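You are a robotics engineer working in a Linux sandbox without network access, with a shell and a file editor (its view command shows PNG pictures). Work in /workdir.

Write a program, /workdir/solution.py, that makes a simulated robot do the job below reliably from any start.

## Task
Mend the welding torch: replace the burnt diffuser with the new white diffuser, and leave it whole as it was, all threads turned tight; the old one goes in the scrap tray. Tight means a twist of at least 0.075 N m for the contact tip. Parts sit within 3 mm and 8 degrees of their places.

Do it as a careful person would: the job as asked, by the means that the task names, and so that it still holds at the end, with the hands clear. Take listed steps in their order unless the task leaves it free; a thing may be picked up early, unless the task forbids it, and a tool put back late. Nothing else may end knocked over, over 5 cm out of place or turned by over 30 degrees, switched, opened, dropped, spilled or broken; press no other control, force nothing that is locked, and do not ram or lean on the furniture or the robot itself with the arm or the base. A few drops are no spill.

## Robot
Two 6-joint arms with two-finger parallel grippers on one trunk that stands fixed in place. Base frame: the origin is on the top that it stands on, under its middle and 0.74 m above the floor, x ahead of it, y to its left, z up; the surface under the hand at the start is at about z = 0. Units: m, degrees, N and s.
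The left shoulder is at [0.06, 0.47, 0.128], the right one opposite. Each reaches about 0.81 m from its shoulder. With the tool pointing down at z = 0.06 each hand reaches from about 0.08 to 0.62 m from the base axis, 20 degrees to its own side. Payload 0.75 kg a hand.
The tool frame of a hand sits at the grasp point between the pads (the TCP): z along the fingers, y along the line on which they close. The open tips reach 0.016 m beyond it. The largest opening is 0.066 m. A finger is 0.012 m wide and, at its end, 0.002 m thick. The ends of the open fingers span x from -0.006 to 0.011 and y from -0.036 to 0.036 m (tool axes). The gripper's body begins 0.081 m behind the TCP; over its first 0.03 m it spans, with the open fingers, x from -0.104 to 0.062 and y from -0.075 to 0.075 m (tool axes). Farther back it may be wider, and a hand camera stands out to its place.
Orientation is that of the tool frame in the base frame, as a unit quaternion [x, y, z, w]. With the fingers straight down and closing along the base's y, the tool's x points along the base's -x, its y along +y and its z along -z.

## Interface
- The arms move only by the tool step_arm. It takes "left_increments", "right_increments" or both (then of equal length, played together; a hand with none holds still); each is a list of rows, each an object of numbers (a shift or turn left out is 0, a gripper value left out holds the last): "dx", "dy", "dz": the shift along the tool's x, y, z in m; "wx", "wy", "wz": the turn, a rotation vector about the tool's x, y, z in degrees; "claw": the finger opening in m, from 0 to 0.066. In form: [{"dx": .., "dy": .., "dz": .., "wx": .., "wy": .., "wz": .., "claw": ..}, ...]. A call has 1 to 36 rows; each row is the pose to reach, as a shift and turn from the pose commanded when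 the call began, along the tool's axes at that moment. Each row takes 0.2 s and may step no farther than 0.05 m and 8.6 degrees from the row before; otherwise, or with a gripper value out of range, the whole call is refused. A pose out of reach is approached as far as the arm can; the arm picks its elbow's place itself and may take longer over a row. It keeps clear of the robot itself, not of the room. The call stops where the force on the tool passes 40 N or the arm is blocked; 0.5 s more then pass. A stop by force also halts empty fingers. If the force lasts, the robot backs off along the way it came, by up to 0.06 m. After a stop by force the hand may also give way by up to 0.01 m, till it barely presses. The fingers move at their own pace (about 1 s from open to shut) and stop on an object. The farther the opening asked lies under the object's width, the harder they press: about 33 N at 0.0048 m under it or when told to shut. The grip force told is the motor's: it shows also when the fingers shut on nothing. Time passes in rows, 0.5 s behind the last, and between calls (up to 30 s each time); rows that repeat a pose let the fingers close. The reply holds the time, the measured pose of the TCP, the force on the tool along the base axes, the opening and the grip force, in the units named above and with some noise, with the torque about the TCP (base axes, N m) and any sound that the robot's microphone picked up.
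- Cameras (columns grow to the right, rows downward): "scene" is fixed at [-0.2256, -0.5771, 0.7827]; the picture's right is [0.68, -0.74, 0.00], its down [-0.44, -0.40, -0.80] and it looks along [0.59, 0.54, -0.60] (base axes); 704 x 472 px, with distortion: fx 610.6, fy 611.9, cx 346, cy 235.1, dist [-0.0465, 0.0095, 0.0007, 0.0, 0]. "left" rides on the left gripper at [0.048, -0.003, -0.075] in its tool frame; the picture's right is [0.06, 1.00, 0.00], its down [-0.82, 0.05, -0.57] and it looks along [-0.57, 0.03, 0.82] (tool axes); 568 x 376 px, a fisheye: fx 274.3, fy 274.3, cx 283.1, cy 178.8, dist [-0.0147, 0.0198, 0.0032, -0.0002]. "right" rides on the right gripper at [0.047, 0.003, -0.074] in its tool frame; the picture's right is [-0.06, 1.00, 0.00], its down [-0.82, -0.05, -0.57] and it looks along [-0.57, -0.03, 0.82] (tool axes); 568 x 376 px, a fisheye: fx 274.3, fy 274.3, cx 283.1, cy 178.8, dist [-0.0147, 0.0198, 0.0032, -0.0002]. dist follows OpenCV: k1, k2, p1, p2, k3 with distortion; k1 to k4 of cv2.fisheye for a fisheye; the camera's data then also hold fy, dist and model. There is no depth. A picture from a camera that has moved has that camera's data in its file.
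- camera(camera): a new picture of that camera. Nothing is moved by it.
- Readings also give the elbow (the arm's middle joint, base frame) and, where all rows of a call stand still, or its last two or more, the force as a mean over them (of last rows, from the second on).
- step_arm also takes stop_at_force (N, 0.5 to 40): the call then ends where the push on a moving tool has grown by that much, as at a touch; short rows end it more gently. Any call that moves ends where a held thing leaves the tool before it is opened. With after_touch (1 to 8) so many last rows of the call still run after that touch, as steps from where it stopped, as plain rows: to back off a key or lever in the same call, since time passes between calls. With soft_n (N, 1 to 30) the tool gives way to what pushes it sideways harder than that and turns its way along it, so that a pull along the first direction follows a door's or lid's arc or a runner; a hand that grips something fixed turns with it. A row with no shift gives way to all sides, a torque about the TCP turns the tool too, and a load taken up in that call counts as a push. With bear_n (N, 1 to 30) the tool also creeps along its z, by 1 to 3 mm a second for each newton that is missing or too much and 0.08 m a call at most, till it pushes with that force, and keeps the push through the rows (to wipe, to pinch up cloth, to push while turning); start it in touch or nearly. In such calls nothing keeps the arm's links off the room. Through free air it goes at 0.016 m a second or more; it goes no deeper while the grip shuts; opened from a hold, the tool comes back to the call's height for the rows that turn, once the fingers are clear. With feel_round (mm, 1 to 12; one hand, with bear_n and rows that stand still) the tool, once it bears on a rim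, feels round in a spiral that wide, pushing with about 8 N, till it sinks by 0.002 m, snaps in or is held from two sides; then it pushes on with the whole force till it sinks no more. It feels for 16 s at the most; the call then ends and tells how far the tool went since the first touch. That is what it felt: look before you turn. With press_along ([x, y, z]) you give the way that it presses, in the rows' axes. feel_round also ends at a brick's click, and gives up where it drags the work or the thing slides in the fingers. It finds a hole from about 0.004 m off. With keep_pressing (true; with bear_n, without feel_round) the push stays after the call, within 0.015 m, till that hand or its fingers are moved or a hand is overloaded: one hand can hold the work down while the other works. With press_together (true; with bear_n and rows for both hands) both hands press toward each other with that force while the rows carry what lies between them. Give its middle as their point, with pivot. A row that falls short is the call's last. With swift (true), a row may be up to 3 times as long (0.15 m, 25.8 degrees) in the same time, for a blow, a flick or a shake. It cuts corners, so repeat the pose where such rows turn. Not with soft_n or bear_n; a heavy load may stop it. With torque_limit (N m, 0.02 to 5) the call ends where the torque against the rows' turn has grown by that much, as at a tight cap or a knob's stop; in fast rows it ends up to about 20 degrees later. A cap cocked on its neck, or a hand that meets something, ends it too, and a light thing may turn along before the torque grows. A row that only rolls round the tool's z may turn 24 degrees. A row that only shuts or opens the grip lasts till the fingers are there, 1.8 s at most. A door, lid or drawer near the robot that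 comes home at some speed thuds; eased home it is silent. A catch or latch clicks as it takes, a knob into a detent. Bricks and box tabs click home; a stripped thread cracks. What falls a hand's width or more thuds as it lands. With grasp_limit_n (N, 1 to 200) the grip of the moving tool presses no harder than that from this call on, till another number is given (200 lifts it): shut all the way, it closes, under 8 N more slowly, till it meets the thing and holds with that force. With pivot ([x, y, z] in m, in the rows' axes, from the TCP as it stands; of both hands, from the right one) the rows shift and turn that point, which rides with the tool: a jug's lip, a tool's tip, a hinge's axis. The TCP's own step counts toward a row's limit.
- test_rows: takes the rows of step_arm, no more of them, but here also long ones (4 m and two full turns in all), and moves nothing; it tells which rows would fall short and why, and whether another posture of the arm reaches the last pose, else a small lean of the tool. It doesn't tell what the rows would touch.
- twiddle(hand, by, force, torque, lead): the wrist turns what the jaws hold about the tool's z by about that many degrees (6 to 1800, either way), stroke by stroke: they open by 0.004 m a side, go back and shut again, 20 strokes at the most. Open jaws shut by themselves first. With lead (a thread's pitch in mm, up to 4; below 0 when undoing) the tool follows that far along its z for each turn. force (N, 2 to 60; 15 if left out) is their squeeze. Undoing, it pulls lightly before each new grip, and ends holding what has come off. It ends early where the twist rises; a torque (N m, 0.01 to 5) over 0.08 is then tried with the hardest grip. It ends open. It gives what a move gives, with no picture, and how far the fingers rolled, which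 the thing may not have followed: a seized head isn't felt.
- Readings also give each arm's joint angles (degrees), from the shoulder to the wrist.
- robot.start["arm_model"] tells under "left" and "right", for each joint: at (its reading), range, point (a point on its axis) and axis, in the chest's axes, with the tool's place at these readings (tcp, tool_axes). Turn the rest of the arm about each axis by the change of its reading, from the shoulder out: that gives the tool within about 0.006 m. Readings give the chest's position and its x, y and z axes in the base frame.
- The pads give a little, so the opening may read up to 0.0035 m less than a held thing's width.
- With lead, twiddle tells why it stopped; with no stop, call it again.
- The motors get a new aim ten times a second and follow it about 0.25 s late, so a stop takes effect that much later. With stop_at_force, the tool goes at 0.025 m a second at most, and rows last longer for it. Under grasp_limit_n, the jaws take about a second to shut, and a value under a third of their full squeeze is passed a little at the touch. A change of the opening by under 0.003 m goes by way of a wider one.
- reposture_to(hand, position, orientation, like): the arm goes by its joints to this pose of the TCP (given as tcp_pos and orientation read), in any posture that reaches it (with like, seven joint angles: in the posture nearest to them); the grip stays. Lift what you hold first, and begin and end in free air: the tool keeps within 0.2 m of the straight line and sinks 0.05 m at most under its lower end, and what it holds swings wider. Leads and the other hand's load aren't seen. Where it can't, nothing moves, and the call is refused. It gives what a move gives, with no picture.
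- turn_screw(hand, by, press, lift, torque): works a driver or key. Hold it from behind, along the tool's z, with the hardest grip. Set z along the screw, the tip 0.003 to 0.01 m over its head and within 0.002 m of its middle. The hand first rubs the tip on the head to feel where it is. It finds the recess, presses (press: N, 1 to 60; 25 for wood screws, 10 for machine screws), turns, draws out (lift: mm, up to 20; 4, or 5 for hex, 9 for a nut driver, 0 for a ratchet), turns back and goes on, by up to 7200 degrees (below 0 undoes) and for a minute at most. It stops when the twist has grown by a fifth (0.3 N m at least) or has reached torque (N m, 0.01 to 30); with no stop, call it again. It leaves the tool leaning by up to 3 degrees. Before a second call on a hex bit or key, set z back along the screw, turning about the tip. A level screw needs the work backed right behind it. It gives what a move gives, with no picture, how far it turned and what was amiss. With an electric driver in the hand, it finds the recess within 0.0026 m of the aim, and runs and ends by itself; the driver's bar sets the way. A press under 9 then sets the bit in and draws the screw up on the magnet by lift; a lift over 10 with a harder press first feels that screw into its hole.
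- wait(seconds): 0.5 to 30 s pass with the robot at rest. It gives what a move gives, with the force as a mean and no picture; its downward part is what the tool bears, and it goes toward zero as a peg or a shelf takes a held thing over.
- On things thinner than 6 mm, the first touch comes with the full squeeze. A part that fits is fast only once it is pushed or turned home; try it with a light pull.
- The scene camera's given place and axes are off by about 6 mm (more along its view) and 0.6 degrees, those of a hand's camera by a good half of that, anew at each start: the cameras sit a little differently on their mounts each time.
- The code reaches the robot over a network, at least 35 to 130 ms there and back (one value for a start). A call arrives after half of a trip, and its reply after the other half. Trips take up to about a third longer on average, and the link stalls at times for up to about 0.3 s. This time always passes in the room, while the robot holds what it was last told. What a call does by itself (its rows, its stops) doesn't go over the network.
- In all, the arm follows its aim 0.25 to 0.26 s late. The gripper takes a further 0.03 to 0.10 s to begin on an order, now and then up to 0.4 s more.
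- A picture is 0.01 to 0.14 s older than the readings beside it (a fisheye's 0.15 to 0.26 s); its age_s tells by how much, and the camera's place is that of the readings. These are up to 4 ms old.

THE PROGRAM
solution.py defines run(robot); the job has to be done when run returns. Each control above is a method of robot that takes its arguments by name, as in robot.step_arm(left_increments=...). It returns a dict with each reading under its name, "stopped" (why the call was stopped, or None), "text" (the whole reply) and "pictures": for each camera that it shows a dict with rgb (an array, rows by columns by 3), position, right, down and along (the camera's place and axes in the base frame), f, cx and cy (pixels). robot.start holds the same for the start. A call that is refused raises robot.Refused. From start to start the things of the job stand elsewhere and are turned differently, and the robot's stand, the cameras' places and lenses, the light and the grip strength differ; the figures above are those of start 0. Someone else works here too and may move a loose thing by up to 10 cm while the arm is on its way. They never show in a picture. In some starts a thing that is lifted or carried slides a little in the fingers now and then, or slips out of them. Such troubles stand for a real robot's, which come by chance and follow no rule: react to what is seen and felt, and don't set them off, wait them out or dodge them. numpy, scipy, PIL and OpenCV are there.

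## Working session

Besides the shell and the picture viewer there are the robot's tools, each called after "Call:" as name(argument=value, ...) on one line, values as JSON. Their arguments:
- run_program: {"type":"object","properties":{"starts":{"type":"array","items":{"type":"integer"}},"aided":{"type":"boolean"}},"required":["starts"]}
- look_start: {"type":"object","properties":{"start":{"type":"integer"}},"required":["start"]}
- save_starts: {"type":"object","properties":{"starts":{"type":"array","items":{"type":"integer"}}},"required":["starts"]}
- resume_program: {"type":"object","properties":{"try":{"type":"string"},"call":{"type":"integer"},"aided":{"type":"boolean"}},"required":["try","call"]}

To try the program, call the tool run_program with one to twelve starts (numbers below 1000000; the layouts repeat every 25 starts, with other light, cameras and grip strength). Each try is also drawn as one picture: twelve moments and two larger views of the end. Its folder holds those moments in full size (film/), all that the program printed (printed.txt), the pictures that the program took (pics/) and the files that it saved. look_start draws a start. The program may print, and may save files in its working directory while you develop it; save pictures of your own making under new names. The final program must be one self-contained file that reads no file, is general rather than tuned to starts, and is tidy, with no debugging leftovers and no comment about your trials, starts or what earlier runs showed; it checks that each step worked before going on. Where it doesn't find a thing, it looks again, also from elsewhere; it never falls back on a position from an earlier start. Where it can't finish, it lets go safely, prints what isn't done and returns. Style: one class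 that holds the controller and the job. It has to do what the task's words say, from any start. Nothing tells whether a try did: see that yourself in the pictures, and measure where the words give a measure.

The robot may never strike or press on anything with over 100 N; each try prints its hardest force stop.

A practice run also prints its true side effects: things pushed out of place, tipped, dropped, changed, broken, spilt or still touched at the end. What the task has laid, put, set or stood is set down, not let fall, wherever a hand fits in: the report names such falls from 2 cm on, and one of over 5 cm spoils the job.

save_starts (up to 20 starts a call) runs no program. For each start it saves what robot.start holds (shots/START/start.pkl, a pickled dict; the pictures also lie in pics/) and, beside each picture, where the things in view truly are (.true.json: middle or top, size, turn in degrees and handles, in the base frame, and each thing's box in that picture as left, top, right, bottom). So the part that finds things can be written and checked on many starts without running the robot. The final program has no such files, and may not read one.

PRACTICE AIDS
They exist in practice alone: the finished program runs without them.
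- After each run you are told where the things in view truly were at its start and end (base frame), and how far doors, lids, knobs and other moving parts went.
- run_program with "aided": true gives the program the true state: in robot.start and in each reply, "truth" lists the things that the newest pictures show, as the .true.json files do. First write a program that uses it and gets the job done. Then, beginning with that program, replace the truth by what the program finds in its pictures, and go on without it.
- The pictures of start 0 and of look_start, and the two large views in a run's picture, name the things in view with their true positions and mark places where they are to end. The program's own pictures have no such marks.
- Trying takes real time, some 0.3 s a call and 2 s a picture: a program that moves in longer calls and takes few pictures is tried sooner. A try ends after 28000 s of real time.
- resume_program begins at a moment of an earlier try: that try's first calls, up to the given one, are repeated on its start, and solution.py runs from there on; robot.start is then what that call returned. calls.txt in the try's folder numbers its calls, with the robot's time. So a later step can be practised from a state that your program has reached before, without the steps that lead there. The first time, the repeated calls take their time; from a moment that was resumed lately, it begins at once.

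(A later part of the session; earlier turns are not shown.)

```bash
cd /workdir; python3 - <<'E'
import json,pickle,cv2,numpy as np
tiles=[]
for i in range(25):
    t={}
    for c in ['scene','left','right']:
        for x in json.load(open(f'/workdir/shots/{i}/pics/000_{c}.true.json'))['things']: t[x['name']]=x
    w=t['white diffuser']; g=np.array(t['gas nozzle']['centre'])
    d=pickle.load(open(f'/workdir/shots/{i}/start.pkl','rb'))
    p=d['pictures']; print(i,w['size'],w['tilt'],w['foot_top_z'],np.round(np.array(w['centre'])-g,3)[:2],np.round(np.array(t['torch leaflet']['centre'])-g,3)[:2],t['torch leaflet']['yaw'],p['scene']['position'],p['scene']['f'],p['left']['f'],d['left_joint angles'])
    # hand cam in tool frame
    from scipy.spatial.transform import Rotation as R
    for h in ['left']:
        Rt=R.from_quat(d[h+'_orientation']).as_matrix()
        print('      ',np.round(Rt.T@(p[h]['position']-d[h+'_tcp_pos']),4),np.round(Rt.T@p[h]['along'],3),np.round(Rt.T@p[h]['right'],3))
ims=[cv2.resize(cv2.imread(f'shots/{i}/pics/000_left.png'),None,fx=.7,fy=.7,interpolation=cv2.INTER_AREA) for i in [1,2,3,4,6,8,10,11,12,14,15,17]]
cv2.imwrite('v/c.png',np.vstack([np.hstack(ims[r*4:r*4+4]) for r in range(3)]))
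E
```

```text
0 [0.02, 0.02, 0.024] 0 [0.008, 0.032] [ 0.044 -0.024] [ 0.203 -0.081] -92.0 [-0.2256 -0.5771  0.7827] 610.6 274.3 [37.0, -5.1, 0.0, 74.7, -0.1, 111.0, 36.9]
       [ 0.049  -0.0025 -0.0749] [-0.572  0.034  0.819] [0.06  0.998 0.   ]
1 [0.02, 0.02, 0.024] 0 [0.0, 0.024] [-0.057  0.039] [ 0.202 -0.077] -105.0 [-0.2365 -0.3184  0.7975] 567.2 274.3 [59.6, 13.8, 0.0, 50.4, 0.0, 116.5, 59.6]
       [ 0.0489 -0.0027 -0.0745] [-0.575  0.036  0.817] [ 0.06   0.998 -0.001]
2 [0.02, 0.02, 0.024] 0 [0.008, 0.032] [ 0.025 -0.013] [0.213 0.058] -91.0 [-0.3907 -0.6266  0.6684] 610.9 274.3 [49.0, 3.0, 0.0, 59.4, 0.0, 118.2, 48.8]
       [ 0.049  -0.0031 -0.0745] [-0.575  0.034  0.818] [0.06  0.998 0.001]
3 [0.02, 0.02, 0.024] 0 [0.008, 0.032] [-0.035 -0.01 ] [ 0.169 -0.048] -79.0 [-0.1433  0.4101  0.6276] 610.9 274.3 [59.8, 17.8, 0.0, 44.3, 0.0, 118.5, 59.7]
       [ 0.0476 -0.0017 -0.0747] [-0.573  0.033  0.819] [ 0.057  0.998 -0.   ]
4 [0.02, 0.02, 0.024] 90 [-0.004, 0.022] [-0.008  0.063] [0.227 0.028] -94.0 [-0.3157  0.5327  1.148 ] 610.9 274.3 [49.4, 6.2, 0.0, 61.1, 0.0, 113.4, 49.3]
       [ 0.0485 -0.0022 -0.0745] [-0.576  0.034  0.817] [ 0.059  0.998 -0.001]
5 [0.02, 0.02, 0.024] 0 [0.014, 0.038] [-0.04   0.165] [ 0.163 -0.048] -94.0 [-0.1097  0.495   0.9376] 610.9 274.3 [0.1, -18.8, 0.0, 89.1, -0.1, 110.1, -0.2]
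       [ 0.0486 -0.0022 -0.0746] [-0.574  0.035  0.818] [ 0.059  0.998 -0.001]
6 [0.02, 0.02, 0.024] 0 [0.0, 0.024] [0.04  0.129] [0.237 0.011] -79.0 [-0.2485  0.4747  0.6464] 610.9 274.3 [49.5, 7.7, 0.0, 58.9, 0.1, 113.9, 49.4]
       [ 0.0484 -0.0016 -0.0746] [-0.575  0.034  0.818] [0.06  0.998 0.001]
7 [0.02, 0.02, 0.024] 0 [0.0, 0.024] [0.023 0.08 ] [ 0.22  -0.098] -97.0 [-0.1691  0.5652  0.8847] 599.2 274.3 [0.1, -18.8, 0.0, 89.4, -0.1, 109.9, 0.1]
       [ 0.048  -0.0039 -0.0748] [-0.573  0.035  0.819] [ 0.057  0.998 -0.003]
8 [0.02, 0.02, 0.024] 0 [0.0, 0.024] [0.072 0.008] [0.208 0.122] -87.0 [-0.1066 -0.57    0.7293] 506.1 274.3 [59.8, 16.8, 0.0, 45.8, 0.0, 118.0, 59.7]
       [ 0.0491 -0.0027 -0.0746] [-0.572  0.034  0.819] [ 0.059  0.998 -0.   ]
9 [0.02, 0.02, 0.024] 0 [0.0, 0.024] [0.02  0.161] [ 0.178 -0.003] -95.0 [-0.1737  0.6299  0.8114] 610.9 274.3 [0.1, -18.8, 0.0, 89.2, -0.1, 110.1, -0.2]
       [ 0.0471 -0.0034 -0.0747] [-0.574  0.034  0.818] [0.061 0.998 0.001]
10 [0.02, 0.02, 0.024] 0 [0.014, 0.038] [-0.045  0.233] [ 0.214 -0.091] -100.0 [-0.1552 -0.5578  0.9005] 586.3 274.3 [59.5, 11.8, 0.0, 53.3, 0.0, 115.5, 59.4]
       [ 0.0475 -0.0031 -0.0747] [-0.575  0.036  0.818] [ 0.06   0.998 -0.001]
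11 [0.02, 0.02, 0.024] 0 [0.0, 0.024] [-0.078  0.076] [ 0.175 -0.091] -94.0 [-0.3344 -0.4442  0.7301] 537.9 274.3 [59.7, 15.9, 0.0, 47.2, 0.0, 117.5, 59.7]
       [ 0.0484 -0.0032 -0.0745] [-0.575  0.034  0.818] [ 0.058  0.998 -0.   ]
12 [0.02, 0.02, 0.024] 0 [0.0, 0.024] [0.078 0.055] [ 0.275 -0.062] -95.0 [-0.0112 -0.6725  0.8689] 610.2 274.3 [49.4, 6.3, 0.0, 60.8, 0.0, 113.4, 49.3]
       [ 0.047  -0.0021 -0.0745] [-0.575  0.035  0.817] [0.061 0.998 0.001]
13 [0.02, 0.02, 0.024] 0 [0.0, 0.024] [0.089 0.047] [0.246 0.097] -90.0 [-0.2762  0.5507  0.8267] 610.9 274.3 [0.1, -18.7, 0.0, 88.8, -0.1, 110.3, 0.2]
       [ 0.0474 -0.0023 -0.0746] [-0.574  0.034  0.818] [0.059 0.998 0.001]
14 [0.02, 0.02, 0.024] 0 [0.008, 0.032] [-0.003 -0.097] [0.169 0.015] -93.0 [-0.5295  0.757   0.822 ] 610.9 274.3 [59.5, 10.9, 0.0, 54.6, 0.0, 115.1, 59.4]
       [ 0.0483 -0.0038 -0.0747] [-0.574  0.036  0.818] [ 0.061  0.998 -0.001]
15 [0.02, 0.02, 0.024] 0 [0.0, 0.024] [-0.114  0.133] [ 0.26  -0.017] -91.0 [-0.2719  0.5476  0.6583] 551.7 274.3 [49.3, 5.0, 0.0, 62.7, 0.0, 113.0, 49.2]
       [ 0.0487 -0.003  -0.0746] [-0.573  0.036  0.819] [ 0.061  0.998 -0.001]
16 [0.02, 0.02, 0.024] 0 [0.0, 0.024] [0.076 0.059] [ 0.287 -0.044] -87.0 [-0.2461  0.979   0.9192] 610.9 274.3 [0.1, -19.0, 0.0, 89.6, -0.2, 109.8, -0.2]
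       [ 0.0467 -0.0028 -0.0746] [-0.574  0.034  0.818] [ 0.059  0.998 -0.   ]
17 [0.02, 0.02, 0.024] 0 [0.0, 0.024] [0.037 0.143] [0.218 0.121] -106.0 [-0.4041 -0.357   0.9254] 594.4 274.3 [16.6, -18.0, 0.0, 87.4, 0.0, 111.0, 16.5]
       [ 0.0484 -0.0016 -0.0746] [-0.574  0.035  0.818] [ 0.059  0.998 -0.001]
18 [0.02, 0.02, 0.024] 0 [0.0, 0.024] [0.021 0.05 ] [0.28  0.039] -90.0 [-0.2493 -0.3623  0.8479] 513.3 274.3 [-0.1, -18.9, 0.0, 89.5, 0.1, 109.9, -0.2]
       [ 0.0481 -0.0018 -0.0748] [-0.573  0.034  0.819] [ 0.059  0.998 -0.   ]
19 [0.02, 0.02, 0.024] 0 [0.0, 0.024] [-0.096  0.17 ] [0.19  0.111] -91.0 [-0.28   -0.4481  0.6954] 558.3 274.3 [59.7, 15.8, 0.0, 47.4, 0.0, 117.4, 59.6]
       [ 0.0469 -0.0031 -0.0748] [-0.573  0.035  0.819] [ 0.058  0.998 -0.002]
20 [0.02, 0.02, 0.024] 0 [0.0, 0.024] [0.034 0.112] [0.212 0.079] -96.0 [-0.3812 -0.5678  0.7161] 610.9 274.3 [49.9, 10.8, 0.0, 54.9, 0.2, 115.1, 49.9]
       [ 0.0474 -0.0036 -0.0745] [-0.574  0.034  0.818] [0.059 0.998 0.   ]
21 [0.02, 0.02, 0.024] 0 [0.014, 0.038] [-0.037  0.114] [0.174 0.073] -88.0 [-0.1852  0.2876  0.9686] 569.8 274.3 [49.2, 4.2, 0.0, 63.7, 0.0, 112.8, 49.2]
       [ 0.0486 -0.0025 -0.0742] [-0.575  0.035  0.817] [ 0.059  0.998 -0.001]
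22 [0.02, 0.02, 0.024] 0 [0.0, 0.024] [-0.095  0.155] [0.26  0.067] -94.0 [-0.2787 -0.7382  0.6946] 596.0 274.3 [19.4, -20.7, 0.0, 89.7, -0.1, 111.4, 19.3]
       [ 0.0487 -0.0035 -0.0747] [-0.573  0.035  0.819] [ 0.061  0.998 -0.   ]
23 [0.02, 0.02, 0.024] 0 [0.0, 0.024] [0.062 0.054] [0.241 0.026] -82.0 [-0.2134  0.2436  0.9363] 610.9 274.3 [48.9, -1.3, 0.0, 70.4, 0.0, 111.5, 48.8]
       [ 0.0467 -0.0035 -0.075 ] [-0.573  0.034  0.819] [0.06  0.998 0.   ]
24 [0.02, 0.02, 0.024] 0 [0.0, 0.024] [0.027 0.201] [ 0.168 -0.033] -86.0 [-0.2377  0.3767  0.789 ] 610.9 274.3 [59.5, 10.2, 0.0, 55.6, 0.0, 114.8, 59.4]
       [ 0.0486 -0.0026 -0.0744] [-0.575  0.035  0.818] [ 0.059  0.998 -0.001]
```

View /workdir/v/c.png

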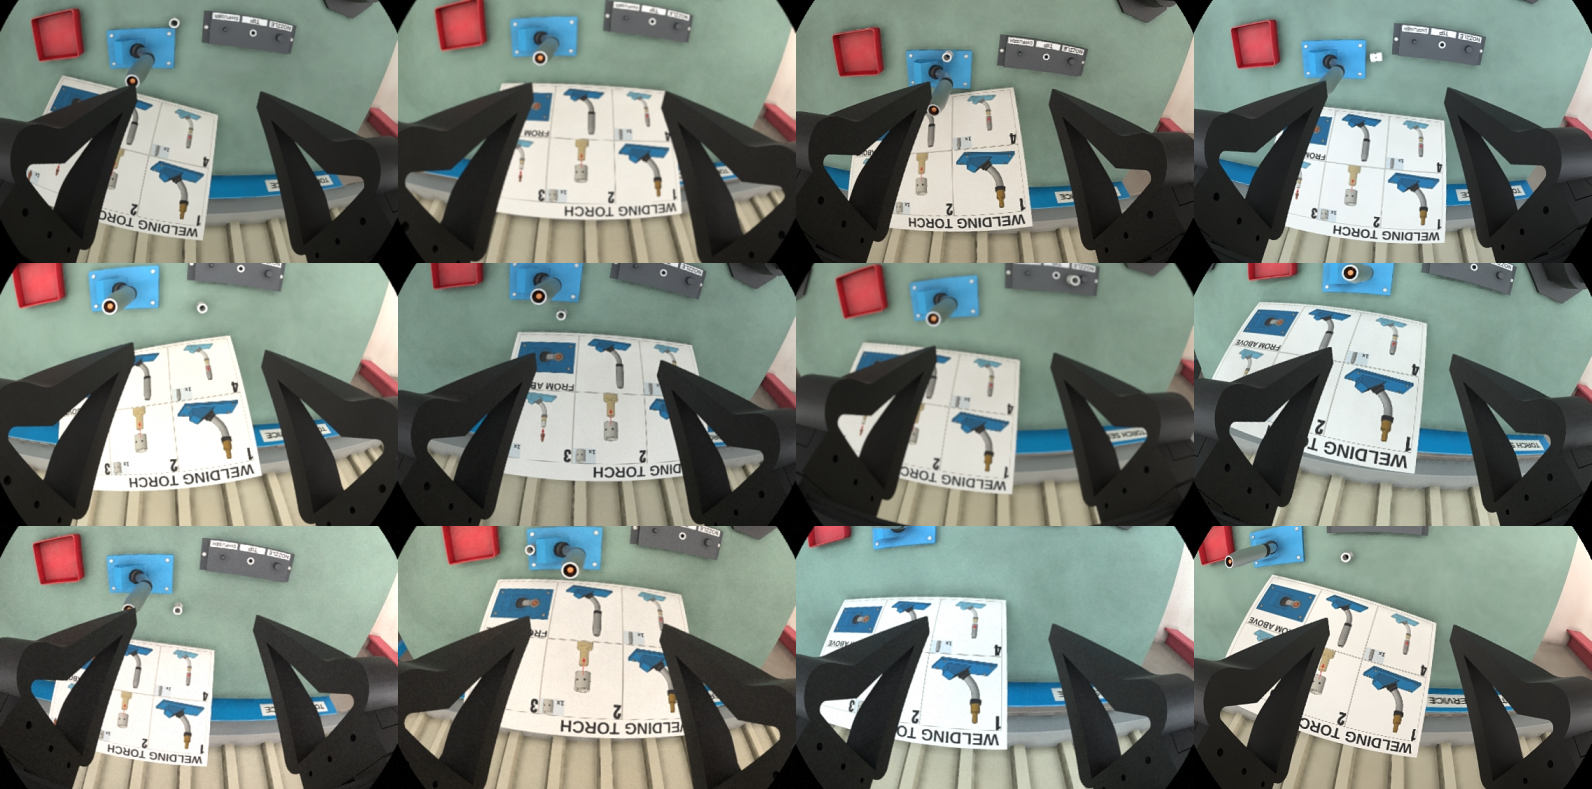

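```bash
mkdir -p /workdir/dev && cd /workdir && cat > dev/base.py <<'E'
import pickle, time, os
import numpy as np, cv2
from scipy.spatial.transform import Rotation as Rot
np.set_printoptions(precision=4, suppress=True, linewidth=200)

def down(yaw=0.0, lean=0.0):
    """tool down; yaw = direction in which the camera looks; lean tips the fingers that way"""
    return Rot.from_euler('z', yaw, degrees=True).as_matrix() @ Rot.from_euler('y', -lean, degrees=True).as_matrix() @ np.diag([-1., 1, -1])

class Dev:
    def __init__(s, robot):
        s.r = robot; s.last = robot.start; s.log = []
        s.cmd = {h: s.pose(h) for h in ('left', 'right')}
    def pose(s, h):
        return np.array(s.last[h + '_tcp_pos'], float), Rot.from_quat(s.last[h + '_orientation']).as_matrix()
    def note(s, kind, rep, tag=''):
        if 'left_tcp_pos' in rep: s.last = rep
        s.log.append(dict(kind=kind, tag=tag, rep=rep, cmd=dict(s.cmd)))
        return rep
    def path(s, h, poses, tag='', **kw):
        p0, R0 = s.cmd[h]
        rows = []
        for p, R, *c in poses:
            d = R0.T @ (np.array(p) - p0); w = Rot.from_matrix(R0.T @ R).as_rotvec(degrees=True)
            row = dict(zip(('dx', 'dy', 'dz', 'wx', 'wy', 'wz'), map(float, [*d, *w])))
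            if c and c[0] is not None: row['claw'] = c[0]
            rows.append(row)
        rep = s.r.step_arm(**{h + '_increments': rows}, **kw)
        s.cmd[h] = (np.array(poses[-1][0], float), poses[-1][1])
        return s.note('step', rep, tag)
    def go(s, h, p, R=None, claw=None, step=0.03, hold=1, tag='', **kw):
        p0, R0 = s.cmd[h]; p = np.array(p, float)
        if R is None: R = R0
        w = Rot.from_matrix(R0.T @ R).as_rotvec()
        n = int(max(1, np.ceil(np.linalg.norm(p - p0) / step), np.ceil(np.degrees(np.linalg.norm(w)) / 8)))
        poses = [(p0 + (p - p0) * k / n, R0 @ Rot.from_rotvec(w * k / n).as_matrix(), claw) for k in range(1, n + 1)]
        poses += [poses[-1]] * hold
        for i in range(0, len(poses), 36):
            rep = s.path(h, poses[i:i + 36], tag=tag, **kw)
            if rep['stopped']: print('STOP', rep['stopped']); break
        return rep
    def pic(s, cam, tag=''):
        rep = s.r.camera(camera=cam)
        s.log.append(dict(kind='pic', tag=tag, rep=rep, at=s.last, cmd=dict(s.cmd)))
        return rep
    def show(s, h, tag=''):
        p, R = s.pose(h); pc, Rc = s.cmd[h]
        print(f"{tag:10s} t={s.last['time_s']:.1f} p={p} err_mm={np.round((p-pc)*1e3,1)} rot={np.round(Rot.from_matrix(R@Rc.T).as_rotvec(degrees=True),2)} F={s.last[h+'_wrist_force']} T={s.last[h+'_wrist_torque']} w={s.last[h+'_grip_width']} gf={s.last[h+'_gripper_force']}")
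    def save(s, name='log.pkl'):
        pickle.dump(s.log, open(name, 'wb'))
E
cat > dev/e1.py <<'E'
def run(robot):
    print(os.getcwd(), os.listdir('.'), os.path.exists('/workdir/dev'), [a for a in dir(robot) if not a.startswith('_')])
    d = Dev(robot); h = 'left'
    print(robot.start.get('truth'))
    t0 = time.time()
    rep = d.go(h, [0.30, 0.18, 0.30], down(0))
    print(time.time() - t0, rep.keys(), rep['pictures'].keys()); print(rep['text'])
    d.show(h)
    t0 = time.time(); rep = d.pic(h); print(time.time() - t0, rep.keys()); print(rep['text'])
    for p, yaw, lean in [([0.31, 0.15, 0.24], 0, 0), ([0.31, 0.15, 0.24], -50, 0), ([0.27, 0.15, 0.21], 0, 30), ([0.27, 0.32, 0.12], 0, 0), ([0.25, 0.33, 0.10], -50, 0)]:
        pc = d.cmd[h][0]
        if np.linalg.norm(pc[:2] - p[:2]) > 0.1: d.go(h, [p[0], p[1], pc[2]], down(yaw, lean))
        d.go(h, p, down(yaw, lean)); d.show(h); d.pic(h)
    d.go(h, [0.27, 0.25, 0.24], down(-50)); d.show(h)
    base = d.cmd[h][0].copy()
    for ax in range(3):
        for k in [1, 2, 3, 4, 6, 8, 7, 6, 5, 4, 2, 0]:
            p = base.copy(); p[ax] += k * 0.001
            d.go(h, p, hold=0); d.show(h, f'ax{ax} {k}')
    d.save()
E
cat dev/base.py dev/e1.py > solution.py
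```

```text
(no output)
```

Call:
run_program(starts=[0], aided=true)

```text
start 0: the program ran to its end; ended at 44 s after 50 calls; force stops 0; side effects: none; picture: runs/003_start0/film.png
truly, at the start (base frame, m): white diffuser middle [0.354, 0.126, 0.02], turned -41.0 degrees; contact tip middle [0.31, 0.15, 0.163], turned -90.0 degrees; gas nozzle middle [0.31, 0.15, 0.145], turned -90.0 degrees; torch scrap top [0.26, -0.09, 0.004], turned -90.0 degrees; torch leaflet middle [0.513, 0.069, 0.133], turned -92.0 degrees
truly, at the end (base frame, m): white diffuser middle [0.354, 0.126, 0.02], turned -41.0 degrees; gas nozzle middle [0.31, 0.15, 0.145], turned -90.0 degrees; torch scrap top [0.26, -0.09, 0.004], turned -90.0 degrees; torch leaflet middle [0.513, 0.069, 0.133], turned -92.0 degrees; scrap tray middle [0.26, -0.09, 0.015], turned -90.0 degrees
7 p=[0.2707 0.255  0.236 ] err_mm=[ 0.7 -1.  -4. ] rot=[ 0.71  0.43 -0.05] F=[2.5, -1.8, -1.3] T=[-0.06, -0.04, 0.03] w=0.0659 gf=0.0
ax1 5      t=32.5 p=[0.2707 0.255  0.2361] err_mm=[ 0.7  0.  -3.9] rot=[ 0.55  0.37 -0.05] F=[0.9, 0.3, -1.8] T=[-0.05, -0.03, 0.0] w=0.0659 gf=0.1
ax1 4      t=33.2 p=[0.2707 0.2549 0.2363] err_mm=[ 0.7  0.9 -3.7] rot=[ 0.55  0.37 -0.05] F=[0.8, 0.9, -1.8] T=[-0.03, -0.07, -0.05] w=0.0659 gf=0.0
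ax1 2      t=34.0 p=[0.2704 0.2539 0.2371] err_mm=[ 0.4  1.9 -2.9] rot=[0.51 0.27 0.1 ] F=[-1.1, 2.2, -4.3] T=[-0.11, -0.13, 0.0] w=0.0659 gf=0.1
ax1 0      t=34.8 p=[0.2689 0.2525 0.2374] err_mm=[-1.1  2.5 -2.6] rot=[0.51 0.27 0.1 ] F=[-2.8, 3.3, -4.2] T=[-0.03, -0.06, -0.03] w=0.0659 gf=0.0
ax2 1      t=35.6 p=[0.2696 0.2519 0.2397] err_mm=[-0.4  1.9 -1.3] rot=[0.3  0.11 0.1 ] F=[-1.7, 2.9, -3.9] T=[-0.13, -0.07, -0.01] w=0.0659 gf=0.0
ax2 2      t=36.4 p=[0.2696 0.2518 0.24  ] err_mm=[-0.4  1.8 -2. ] rot=[0.15 0.06 0.1 ] F=[-2.1, 2.9, -3.8] T=[-0.11, -0.13, -0.01] w=0.0659 gf=0.1
ax2 3      t=37.2 p=[0.2695 0.2517 0.2413] err_mm=[-0.5  1.7 -1.7] rot=[0.15 0.06 0.1 ] F=[-2.3, 3.8, -4.3] T=[-0.11, -0.13, -0.01] w=0.0659 gf=0.0
ax2 4      t=38.0 p=[0.2694 0.2518 0.2424] err_mm=[-0.6  1.8 -1.6] rot=[0.15 0.06 0.1 ] F=[-1.9, 3.8, -3.6] T=[-0.11, -0.15, -0.01] w=0.0659 gf=0.0
ax2 6      t=38.9 p=[0.2692 0.2515 0.2433] err_mm=[-0.8  1.5 -2.7] rot=[0.15 0.06 0.1 ] F=[-2.9, 3.9, -4.8] T=[-0.12, -0.12, -0.03] w=0.0659 gf=0.1
ax2 8      t=39.7 p=[0.2695 0.2514 0.246 ] err_mm=[-0.5  1.4 -2. ] rot=[ 0.1  -0.05  0.1 ] F=[-1.9, 2.9, -4.6] T=[-0.1, -0.11, -0.01] w=0.0659 gf=0.0
ax2 7      t=40.5 p=[0.2695 0.2513 0.2462] err_mm=[-0.5  1.3 -0.8] rot=[ 0.1  -0.05  0.1 ] F=[-0.4, 1.8, -2.7] T=[-0.05, -0.04, -0.05] w=0.0659 gf=0.1
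ax2 6      t=41.3 p=[0.2695 0.2512 0.2463] err_mm=[-0.5  1.2  0.3] rot=[ 0.1  -0.05  0.1 ] F=[-0.6, 0.9, -0.4] T=[0.06, 0.04, 0.0] w=0.0659 gf=0.0
ax2 5      t=42.1 p=[0.2696 0.2509 0.2463] err_mm=[-0.4  0.9  1.3] rot=[ 0.1  -0.05  0.1 ] F=[1.3, 0.8, 0.2] T=[0.1, 0.11, 0.0] w=0.0659 gf=0.1
ax2 4      t=42.8 p=[0.2699 0.2503 0.2463] err_mm=[-0.1  0.3  2.3] rot=[ 0.01 -0.26  0.1 ] F=[0.7, -0.9, 1.9] T=[0.09, 0.15, -0.01] w=0.0659 gf=0.0
ax2 2      t=43.6 p=[0.2702 0.2498 0.246 ] err_mm=[ 0.2 -0.2  4. ] rot=[-0.15 -0.31  0.1 ] F=[1.7, -0.9, 3.7] T=[0.18, 0.1, -0.01] w=0.0659 gf=0.0
ax2 0      t=44.4 p=[0.2699 0.2499 0.2431] err_mm=[-0.1 -0.1  3.1] rot=[ 0.01 -0.26  0.1 ] F=[2.4, -1.2, 3.6] T=[0.1, 0.14, -0.04] w=0.0659 gf=0.0
```

```bash
cd /workdir; ls -R | grep -v png | grep -v json | head -40 | tr '\n' ' '
```

```text
.: dev pics runs shots solution.py start0 v  ./dev: base.py e1.py  ./pics:  ./runs: 003_start0  ./runs/003_start0: calls.txt film log.pkl pics printed.txt solution.py  ./runs/003_start0/film:  ./runs/003_start0/pics:  ./shots: 0 1 10 11 12 13 14 15 16 
```

```bash
cd /workdir; cut -c1-260 runs/003_start0/printed.txt | head -75; ls runs/003_start0/pics runs/003_start0/film; head -5 runs/003_start0/calls.txt
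```

```text
/workdir/runs/003_start0 ['.link', 'solution.py', 'printed.txt', 'pics'] True ['Refused', 'start']
[{'name': 'white diffuser', 'centre': [0.354, 0.126, 0.02], 'size': [0.02, 0.02, 0.024], 'yaw': -41.0, 'tilt': 0, 'foot_top_z': [0.008, 0.032]}, {'name': 'contact tip', 'centre': [0.31, 0.15, 0.163], 'size': [0.015, 0.018, 0.045], 'yaw': -90.0, 'tilt': 0, 'foo
1.5371367931365967 dict_keys(['stopped', 'text', 'time_s', 'left_tcp_pos', 'left_orientation', 'left_wrist_force', 'left_wrist_torque', 'left_grip_width', 'left_gripper_force', 'left_joint angles', 'left_elbow', 'right_tcp_pos', 'right_orientation', 'right_wri
time_s: 1.6
left_tcp_pos: [0.2972, 0.1835, 0.302]
left_orientation: [0.001, 1.0, 0.002, 0.0]
left_wrist_force: [-4.5, 7.1, -4.8]
left_wrist_torque: [0.11, 0.12, -0.01]
left_grip_width: 0.0659
left_gripper_force: 0.1
left_joint angles: [50.4, 4.5, 0.0, 70.1, 0.0, 105.5, 50.2]
left_elbow: [0.1129, 0.406, 0.4219]
right_tcp_pos: [0.3006, -0.47, 0.3258]
right_orientation: [0.001, 1.0, 0.001, -0.004]
right_wrist_force: [-0.6, 0.0, -0.4]
right_wrist_torque: [-0.02, 0.07, 0.01]
right_grip_width: 0.0659
right_gripper_force: 0.2
right_joint angles: [0.0, -19.2, 0.0, 90.8, 0.1, 108.9, 0.1]
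right_elbow: [0.018, -0.47, 0.4312]
left joints allow a turn about the tool's z of: [220.0, -120.0]
chest position: [-0.0, 0.0001, 0.128]
chest axes: [[1.0, 0.0, 0.0], [0.0, 1.0, 0.0], [0.0, 0.0, 1.0]]
           t=1.6 p=[0.2972 0.1835 0.302 ] err_mm=[-2.8  3.5  2. ] rot=[ 0.23 -0.   -0.11] F=[-4.5, 7.1, -4.8] T=[0.11, 0.12, -0.01] w=0.0659 gf=0.1
1.9000906944274902 dict_keys(['stopped', 'text', 'taken', 'truth', 'pictures'])
taken
           t=3.1 p=[0.3109 0.1509 0.2474] err_mm=[0.9 0.9 7.4] rot=[-0.46 -0.46 -0.11] F=[1.2, -0.3, 3.8] T=[0.14, 0.11, -0.03] w=0.0659 gf=0.0
           t=5.4 p=[0.3103 0.1508 0.243 ] err_mm=[0.3 0.8 3. ] rot=[-0.25 -0.26  0.2 ] F=[-0.4, 0.5, 1.5] T=[-0.01, 0.02, -0.05] w=0.0659 gf=0.0
           t=7.8 p=[0.2704 0.1483 0.2031] err_mm=[ 0.4 -1.7 -6.9] rot=[1.17 0.45 0.08] F=[3.2, -6.8, 3.2] T=[0.12, 0.12, 0.08] w=0.0659 gf=0.1
           t=11.3 p=[0.2698 0.3191 0.1248] err_mm=[-0.2 -0.9  4.8] rot=[-0.46 -0.8   0.11] F=[1.2, -0.1, 4.0] T=[0.1, 0.12, -0.04] w=0.0659 gf=0.0
           t=13.6 p=[0.2514 0.3298 0.0983] err_mm=[ 1.4 -0.2 -1.7] rot=[0.3  0.37 0.46] F=[6.1, -3.6, -0.2] T=[0.05, 0.13, 0.01] w=0.0659 gf=0.1
           t=15.7 p=[0.2687 0.2532 0.2414] err_mm=[-1.3  3.2  1.4] rot=[-0.19 -0.42 -0.05] F=[-2.8, 4.5, -5.4] T=[-0.12, -0.13, -0.03] w=0.0659 gf=0.1
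ax0 1      t=16.5 p=[0.2689 0.2529 0.2415] err_mm=[-2.1  2.9  1.5] rot=[-0.15 -0.31 -0.05] F=[-4.7, 3.6, -4.2] T=[-0.12, -0.13, 0.02] w=0.0659 gf=0.0
ax0 2      t=17.3 p=[0.2693 0.2526 0.2413] err_mm=[-2.7  2.6  1.3] rot=[-0.15 -0.31 -0.05] F=[-4.7, 4.9, -4.7] T=[-0.1, -0.08, 0.01] w=0.0659 gf=0.0
ax0 3      t=18.1 p=[0.2702 0.2515 0.2411] err_mm=[-2.8  1.5  1.1] rot=[ 0.01 -0.26 -0.05] F=[-3.9, 3.6, -5.6] T=[-0.08, -0.08, 0.03] w=0.0659 gf=0.0
ax0 4      t=18.8 p=[0.2712 0.2519 0.2412] err_mm=[-2.8  1.9  1.2] rot=[ 0.01 -0.26 -0.05] F=[-5.2, 4.4, -4.5] T=[-0.06, -0.04, 0.01] w=0.0659 gf=0.0
ax0 6      t=19.6 p=[0.2733 0.2514 0.2409] err_mm=[-2.7  1.4  0.9] rot=[ 0.01 -0.26 -0.05] F=[-5.3, 4.8, -3.8] T=[-0.08, -0.04, 0.0] w=0.0659 gf=0.1
ax0 8      t=20.4 p=[0.2747 0.2513 0.2407] err_mm=[-3.3  1.3  0.7] rot=[ 0.01 -0.26 -0.05] F=[-4.1, 3.9, -4.6] T=[-0.08, -0.06, 0.05] w=0.0659 gf=0.0
ax0 7      t=21.2 p=[0.2748 0.2512 0.2409] err_mm=[-2.2  1.2  0.9] rot=[ 0.01 -0.26 -0.05] F=[-5.2, 3.3, -4.4] T=[-0.02, -0.04, 0.03] w=0.0659 gf=0.0
ax0 6      t=22.0 p=[0.275  0.2511 0.241 ] err_mm=[-1.   1.1  1. ] rot=[ 0.01 -0.26 -0.05] F=[-3.5, 2.6, -2.5] T=[0.0, -0.03, -0.02] w=0.0659 gf=0.0
ax0 5      t=22.9 p=[0.275  0.251  0.2412] err_mm=[0.  1.  1.2] rot=[ 0.01 -0.26 -0.05] F=[-1.1, 1.4, -1.5] T=[-0.1, -0.05, -0.04] w=0.0659 gf=0.0
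ax0 4      t=23.8 p=[0.2747 0.2506 0.2411] err_mm=[0.7 0.6 1.1] rot=[ 0.01 -0.26  0.1 ] F=[-0.2, 0.6, -0.7] T=[-0.05, -0.09, 0.01] w=0.0659 gf=0.0
ax0 2      t=24.5 p=[0.2738 0.2497 0.241 ] err_mm=[ 1.8 -0.3  1. ] rot=[ 0.01 -0.26  0.1 ] F=[3.5, -1.8, 2.8] T=[-0.04, -0.07, -0.04] w=0.0659 gf=0.0
ax0 0      t=25.4 p=[0.2724 0.2496 0.24  ] err_mm=[ 2.4 -0.4  0. ] rot=[ 0.1  -0.05  0.1 ] F=[2.9, -2.7, 3.1] T=[-0.05, 0.0, -0.03] w=0.0659 gf=0.0
ax1 1      t=26.1 p=[0.2722 0.2497 0.2398] err_mm=[ 2.2 -1.3 -0.2] rot=[ 0.1  -0.05  0.1 ] F=[3.6, -4.1, 3.4] T=[-0.06, -0.05, 0.0] w=0.0659 gf=0.1
ax1 2      t=26.9 p=[0.2719 0.25   0.2389] err_mm=[ 1.9 -2.  -1.1] rot=[0.15 0.06 0.1 ] F=[3.8, -3.0, 2.9] T=[-0.04, 0.0, 0.01] w=0.0659 gf=0.1
ax1 3      t=27.7 p=[0.2711 0.2512 0.2372] err_mm=[ 1.1 -1.8 -2.8] rot=[0.51 0.27 0.1 ] F=[4.1, -4.8, 3.1] T=[-0.02, 0.01, 0.03] w=0.0659 gf=0.1
ax1 4      t=28.5 p=[0.271  0.2513 0.237 ] err_mm=[ 1.  -2.7 -3. ] rot=[0.51 0.27 0.1 ] F=[3.8, -4.0, 3.6] T=[-0.02, 0.01, 0.02] w=0.0659 gf=0.2
ax1 6      t=29.3 p=[0.2707 0.2533 0.2353] err_mm=[ 0.7 -2.7 -4.7] rot=[ 0.75  0.53 -0.05] F=[5.1, -7.2, 3.6] T=[0.14, 0.1, 0.01] w=0.0659 gf=0.0
ax1 8      t=30.1 p=[0.2708 0.2548 0.236 ] err_mm=[ 0.8 -3.2 -4. ] rot=[ 0.71  0.43 -0.05] F=[5.1, -5.6, 3.6] T=[0.03, 0.07, 0.02] w=0.0659 gf=0.0
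ax1 7      t=30.9 p=[0.2708 0.255  0.236 ] err_mm=[ 0.8 -2.  -4. ] rot=[ 0.71  0.43 -0.05] F=[2.4, -3.9, 1.2] T=[-0.02, -0.07, 0.01] w=0.0659 gf=0.1
ax1 6      t=31.7 p=[0.2707 0.255  0.236 ] err_mm=[ 0.7 -1.  -4. ] rot=[ 0.71  0.43 -0.05] F=[2.5, -1.8, -1.3] T=[-0.06, -0.04, 0.03] w=0.0659 gf=0.0
ax1 5      t=32.5 p=[0.2707 0.255  0.2361] err_mm=[ 0.7  0.  -3.9] rot=[ 0.55  0.37 -0.05] F=[0.9, 0.3, -1.8] T=[-0.05, -0.03, 0.0] w=0.0659 gf=0.1
ax1 4      t=33.2 p=[0.2707 0.2549 0.2363] err_mm=[ 0.7  0.9 -3.7] rot=[ 0.55  0.37 -0.05] F=[0.8, 0.9, -1.8] T=[-0.03, -0.07, -0.05] w=0.0659 gf=0.0
ax1 2      t=34.0 p=[0.2704 0.2539 0.2371] err_mm=[ 0.4  1.9 -2.9] rot=[0.51 0.27 0.1 ] F=[-1.1, 2.2, -4.3] T=[-0.11, -0.13, 0.0] w=0.0659 gf=0.1
ax1 0      t=34.8 p=[0.2689 0.2525 0.2374] err_mm=[-1.1  2.5 -2.6] rot=[0.51 0.27 0.1 ] F=[-2.8, 3.3, -4.2] T=[-0.03, -0.06, -0.03] w=0.0659 gf=0.0
ax2 1      t=35.6 p=[0.2696 0.2519 0.2397] err_mm=[-0.4  1.9 -1.3] rot=[0.3  0.11 0.1 ] F=[-1.7, 2.9, -3.9] T=[-0.13, -0.07, -0.01] w=0.0659 gf=0.0
ax2 2      t=36.4 p=[0.2696 0.2518 0.24  ] err_mm=[-0.4  1.8 -2. ] rot=[0.15 0.06 0.1 ] F=[-2.1, 2.9, -3.8] T=[-0.11, -0.13, -0.01] w=0.0659 gf=0.1
ax2 3      t=37.2 p=[0.2695 0.2517 0.2413] err_mm=[-0.5  1.7 -1.7] rot=[0.15 0.06 0.1 ] F=[-2.3, 3.8, -4.3] T=[-0.11, -0.13, -0.01] w=0.0659 gf=0.0
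ax2 4      t=38.0 p=[0.2694 0.2518 0.2424] err_mm=[-0.6  1.8 -1.6] rot=[0.15 0.06 0.1 ] F=[-1.9, 3.8, -3.6] T=[-0.11, -0.15, -0.01] w=0.0659 gf=0.0
ax2 6      t=38.9 p=[0.2692 0.2515 0.2433] err_mm=[-0.8  1.5 -2.7] rot=[0.15 0.06 0.1 ] F=[-2.9, 3.9, -4.8] T=[-0.12, -0.12, -0.03] w=0.0659 gf=0.1
ax2 8      t=39.7 p=[0.2695 0.2514 0.246 ] err_mm=[-0.5  1.4 -2. ] rot=[ 0.1  -0.05  0.1 ] F=[-1.9, 2.9, -4.6] T=[-0.1, -0.11, -0.01] w=0.0659 gf=0.0
ax2 7      t=40.5 p=[0.2695 0.2513 0.2462] err_mm=[-0.5  1.3 -0.8] rot=[ 0.1  -0.05  0.1 ] F=[-0.4, 1.8, -2.7] T=[-0.05, -0.04, -0.05] w=0.0659 gf=0.1
ax2 6      t=41.3 p=[0.2695 0.2512 0.2463] err_mm=[-0.5  1.2  0.3] rot=[ 0.1  -0.05  0.1 ] F=[-0.6, 0.9, -0.4] T=[0.06, 0.04, 0.0] w=0.0659 gf=0.0
ax2 5      t=42.1 p=[0.2696 0.2509 0.2463] err_mm=[-0.4  0.9  1.3] rot=[ 0.1  -0.05  0.1 ] F=[1.3, 0.8, 0.2] T=[0.1, 0.11, 0.0] w=0.0659 gf=0.1
ax2 4      t=42.8 p=[0.2699 0.2503 0.2463] err_mm=[-0.1  0.3  2.3] rot=[ 0.01 -0.26  0.1 ] F=[0.7, -0.9, 1.9] T=[0.09, 0.15, -0.01] w=0.0659 gf=0.0
ax2 2      t=43.6 p=[0.2702 0.2498 0.246 ] err_mm=[ 0.2 -0.2  4. ] rot=[-0.15 -0.31  0.1 ] F=[1.7, -0.9, 3.7] T=[0.18, 0.1, -0.01] w=0.0659 gf=0.0
ax2 0      t=44.4 p=[0.2699 0.2499 0.2431] err_mm=[-0.1 -0.1  3.1] rot=[ 0.01 -0.26  0.1 ] F=[2.4, -1.2, 3.6] T=[0.1, 0.14, -0.04] w=0.0659 gf=0.0
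runs/003_start0/film:
00_0s.png
01_5s.png
02_11s.png
03_11s.png
04_16s.png
05_22s.png
06_28s.png
07_33s.png
08_39s.png
09_39s.png
10_44s.png
11_44s.png

runs/003_start0/pics:
000_left.json
000_left.png
000_right.json
000_right.png
000_scene.json
000_scene.png
002_left.json
002_left.png
004_left.json
004_left.png
007_left.json
007_left.png
009_left.json
009_left.png
013_left.json
013_left.png
015_left.json
015_left.png
1 1.6 s step_arm
2 1.7 s camera
3 3.1 s step_arm
4 3.2 s camera
5 5.4 s step_arm
```

```bash
cd /workdir; cat > dev/mont.py <<'E'
import sys,cv2,numpy as np
def mont(ims,cols,out,scale=1.0):
    ims=[cv2.resize(i,None,fx=scale,fy=scale,interpolation=cv2.INTER_CUBIC if scale>1 else cv2.INTER_AREA) if scale!=1 else i for i in ims]
    h=max(i.shape[0] for i in ims); w=max(i.shape[1] for i in ims)
    ims=[cv2.copyMakeBorder(i,0,h-i.shape[0],0,w-i.shape[1],cv2.BORDER_CONSTANT) for i in ims]
    while len(ims)%cols: ims.append(np.zeros_like(ims[0]))
    cv2.imwrite(out,np.vstack([np.hstack(ims[r:r+cols]) for r in range(0,len(ims),cols)]))
if __name__=='__main__':
    mont([cv2.imread(f) for f in sys.argv[4:]],int(sys.argv[1]),sys.argv[3],float(sys.argv[2]))
E
python3 dev/mont.py 2 1.4 v/a.png runs/003_start0/pics/0{02,04,07,09,13,15}_left.png; sed -n 3p runs/003_start0/printed.txt | cut -c250-
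```

```text
 'right_wrist_force', 'right_wrist_torque', 'right_grip_width', 'right_gripper_force', 'right_joint angles', 'right_elbow', "left joints allow a turn about the tool's z of", 'chest position', 'chest axes', 'truth', 'pictures']) dict_keys([])
```

View /workdir/v/a.png

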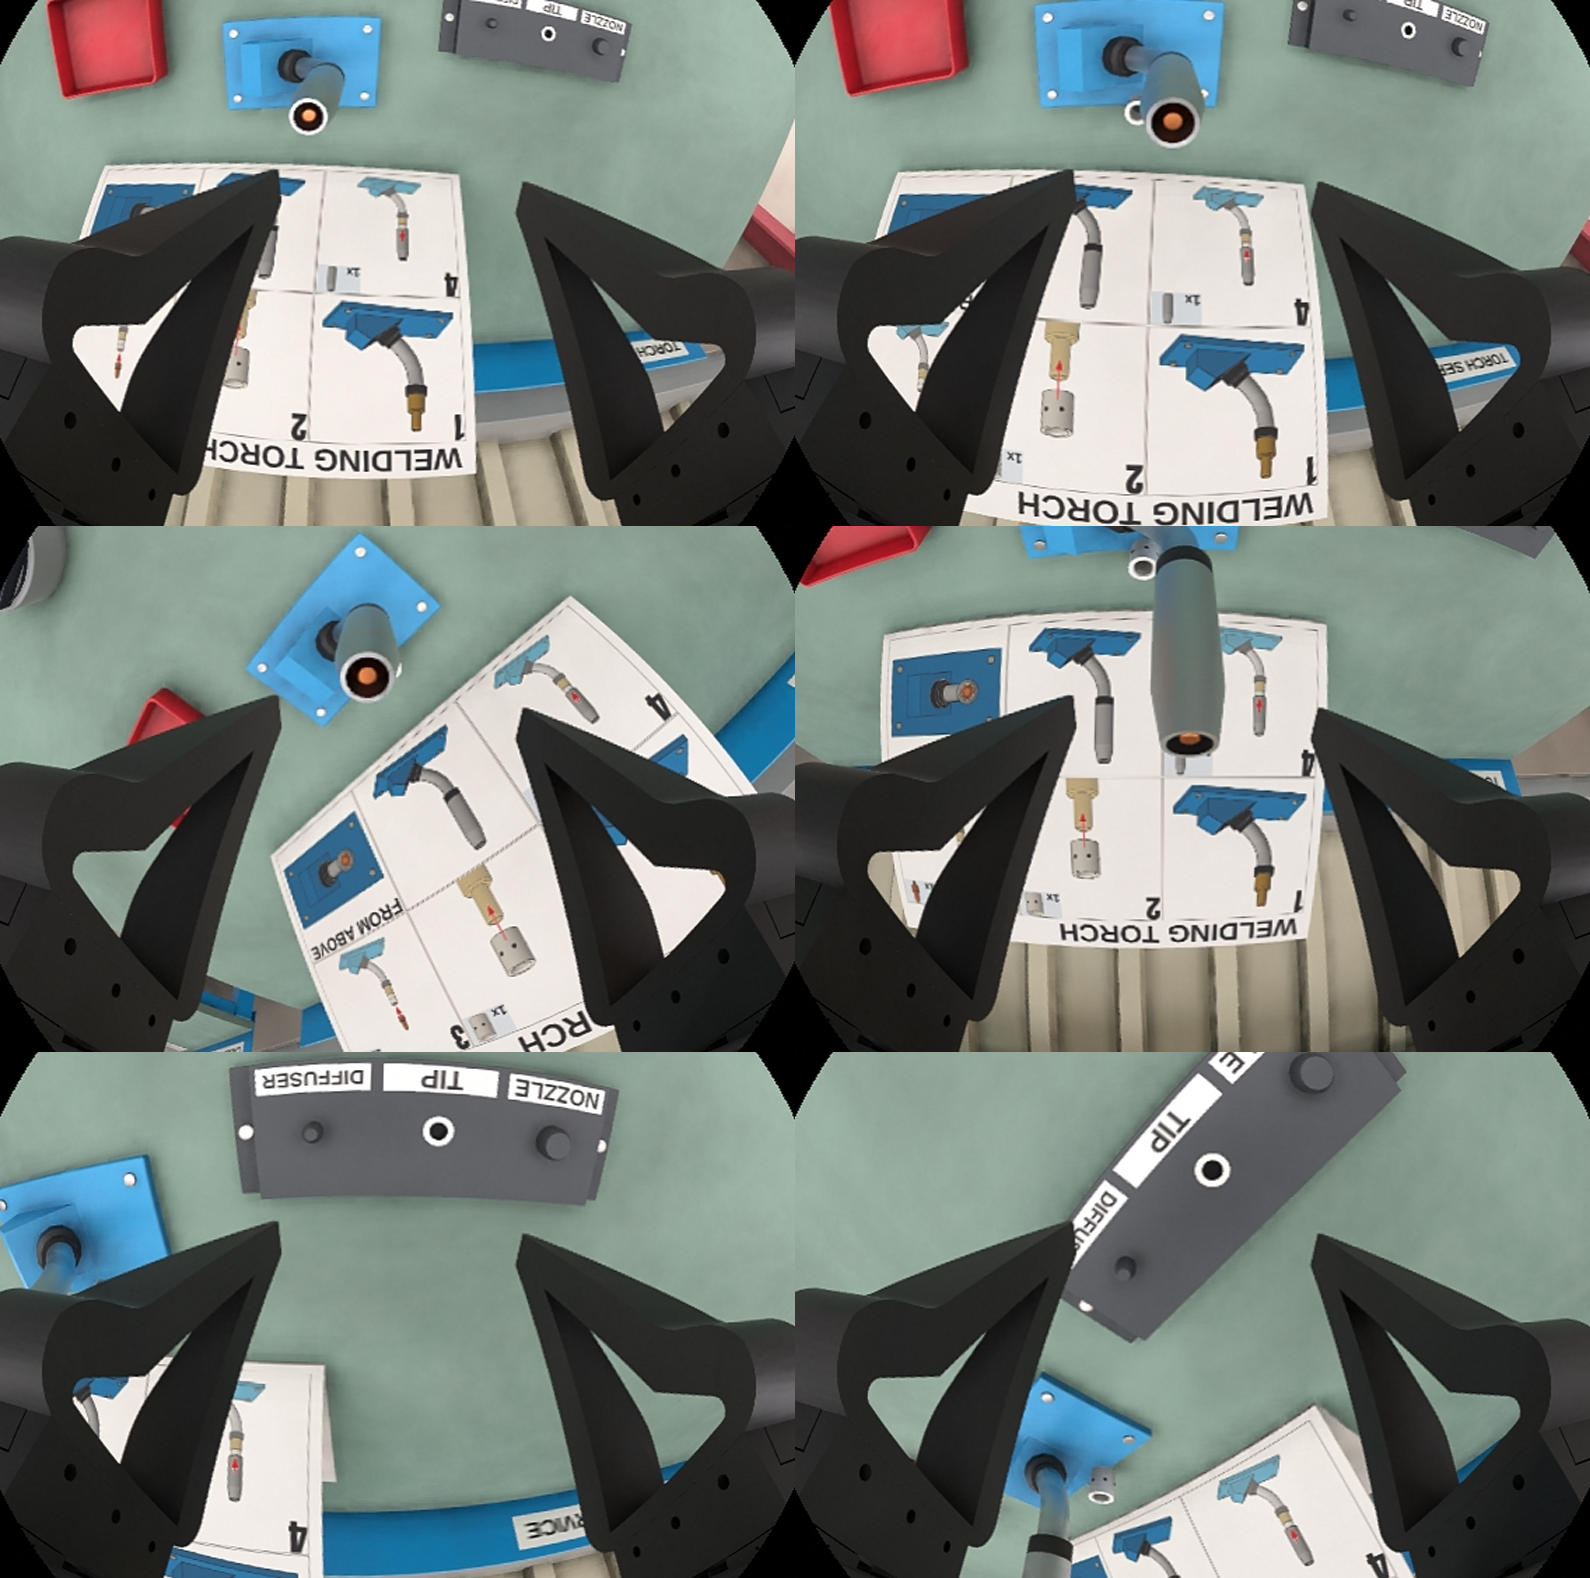

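```bash
cd /workdir; cat > dev/cam.py <<'E'
import numpy as np, cv2, pickle, json, glob
from scipy.spatial.transform import Rotation as Rot
np.set_printoptions(precision=4, suppress=True, linewidth=200)
def camRp(c):
    R=np.array([c['right'],c['down'],c['along']],float).T
    u,_,v=np.linalg.svd(R); return u@v,np.array(c['position'],float)
def proj(c,P,R=None,p=None):
    if R is None: R,p=camRp(c)
    q=(np.asarray(P,float)-p)@R; k=c['dist']
    if c['model']=='fisheye':
        r=np.hypot(q[...,0],q[...,1])+1e-12; t=np.arctan2(r,q[...,2]); t2=t*t
        s=t*(1+t2*(k[0]+t2*(k[1]+t2*(k[2]+t2*k[3]))))/r
        x,y=q[...,0]*s,q[...,1]*s
    else:
        a,b=q[...,0]/q[...,2],q[...,1]/q[...,2]; r2=a*a+b*b; g=1+r2*(k[0]+r2*(k[1]+r2*k[4]))
        x=a*g+2*k[2]*a*b+k[3]*(r2+2*a*a); y=b*g+k[2]*(r2+2*b*b)+2*k[3]*a*b
    return np.stack([c['f']*x+c['cx'],c['fy']*y+c['cy']],-1)
def rect(c,z,x0,x1,y0,y1,res=0.0005,R=None,p=None):
    xs=np.arange(x1,x0,-res); ys=np.arange(y1,y0,-res)
    X,Y=np.meshgrid(xs,ys,indexing='ij'); uv=proj(c,np.stack([X,Y,np.full_like(X,z)],-1),R,p).astype(np.float32)
    return cv2.remap(c['rgb'][...,::-1].copy(),uv[...,0],uv[...,1],cv2.INTER_CUBIC)
def grid(im,x0,x1,y0,y1,res,step=0.02):
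    for x in np.arange(np.ceil(x0/step)*step,x1,step):
        r=int(round((x1-x)/res)); cv2.line(im,(0,r),(8,r),(0,255,255),1); cv2.putText(im,f'{x*1000:.0f}',(10,r+4),0,.35,(0,255,255),1)
    for y in np.arange(np.ceil(y0/step)*step,y1,step):
        r=int(round((y1-y)/res)); cv2.line(im,(r,0),(r,8),(0,255,255),1); cv2.putText(im,f'{y*1000:.0f}',(r-10,18),0,.35,(0,255,255),1)
    return im
def start(i): return pickle.load(open(f'/workdir/shots/{i}/start.pkl','rb'))
def truth(i):
    t={}
    for c in ['scene','left','right']:
        for x in json.load(open(f'/workdir/shots/{i}/pics/000_{c}.true.json'))['things']: t[x['name']]=x
    return t
E
cat > /tmp/a.py <<'E'
import sys; sys.path.insert(0,'/workdir/dev')
from cam import *; from mont import mont
ims=[]
for i in [0,5,7,12,18,21,23,2]:
    c=start(i)['pictures']['scene']; g=np.array(truth(i)['gas nozzle']['centre']); R,p=camRp(c); p=p-[g[0],g[1],0]
    b=(-0.12,0.07,-0.12,0.32)
    ims.append(grid(rect(c,0.01,*b,0.0006,R,p),*b,0.0006))
mont(ims,2,'/workdir/v/a.png')
E
python3 /tmp/a.py
```

```text
(no output)
```

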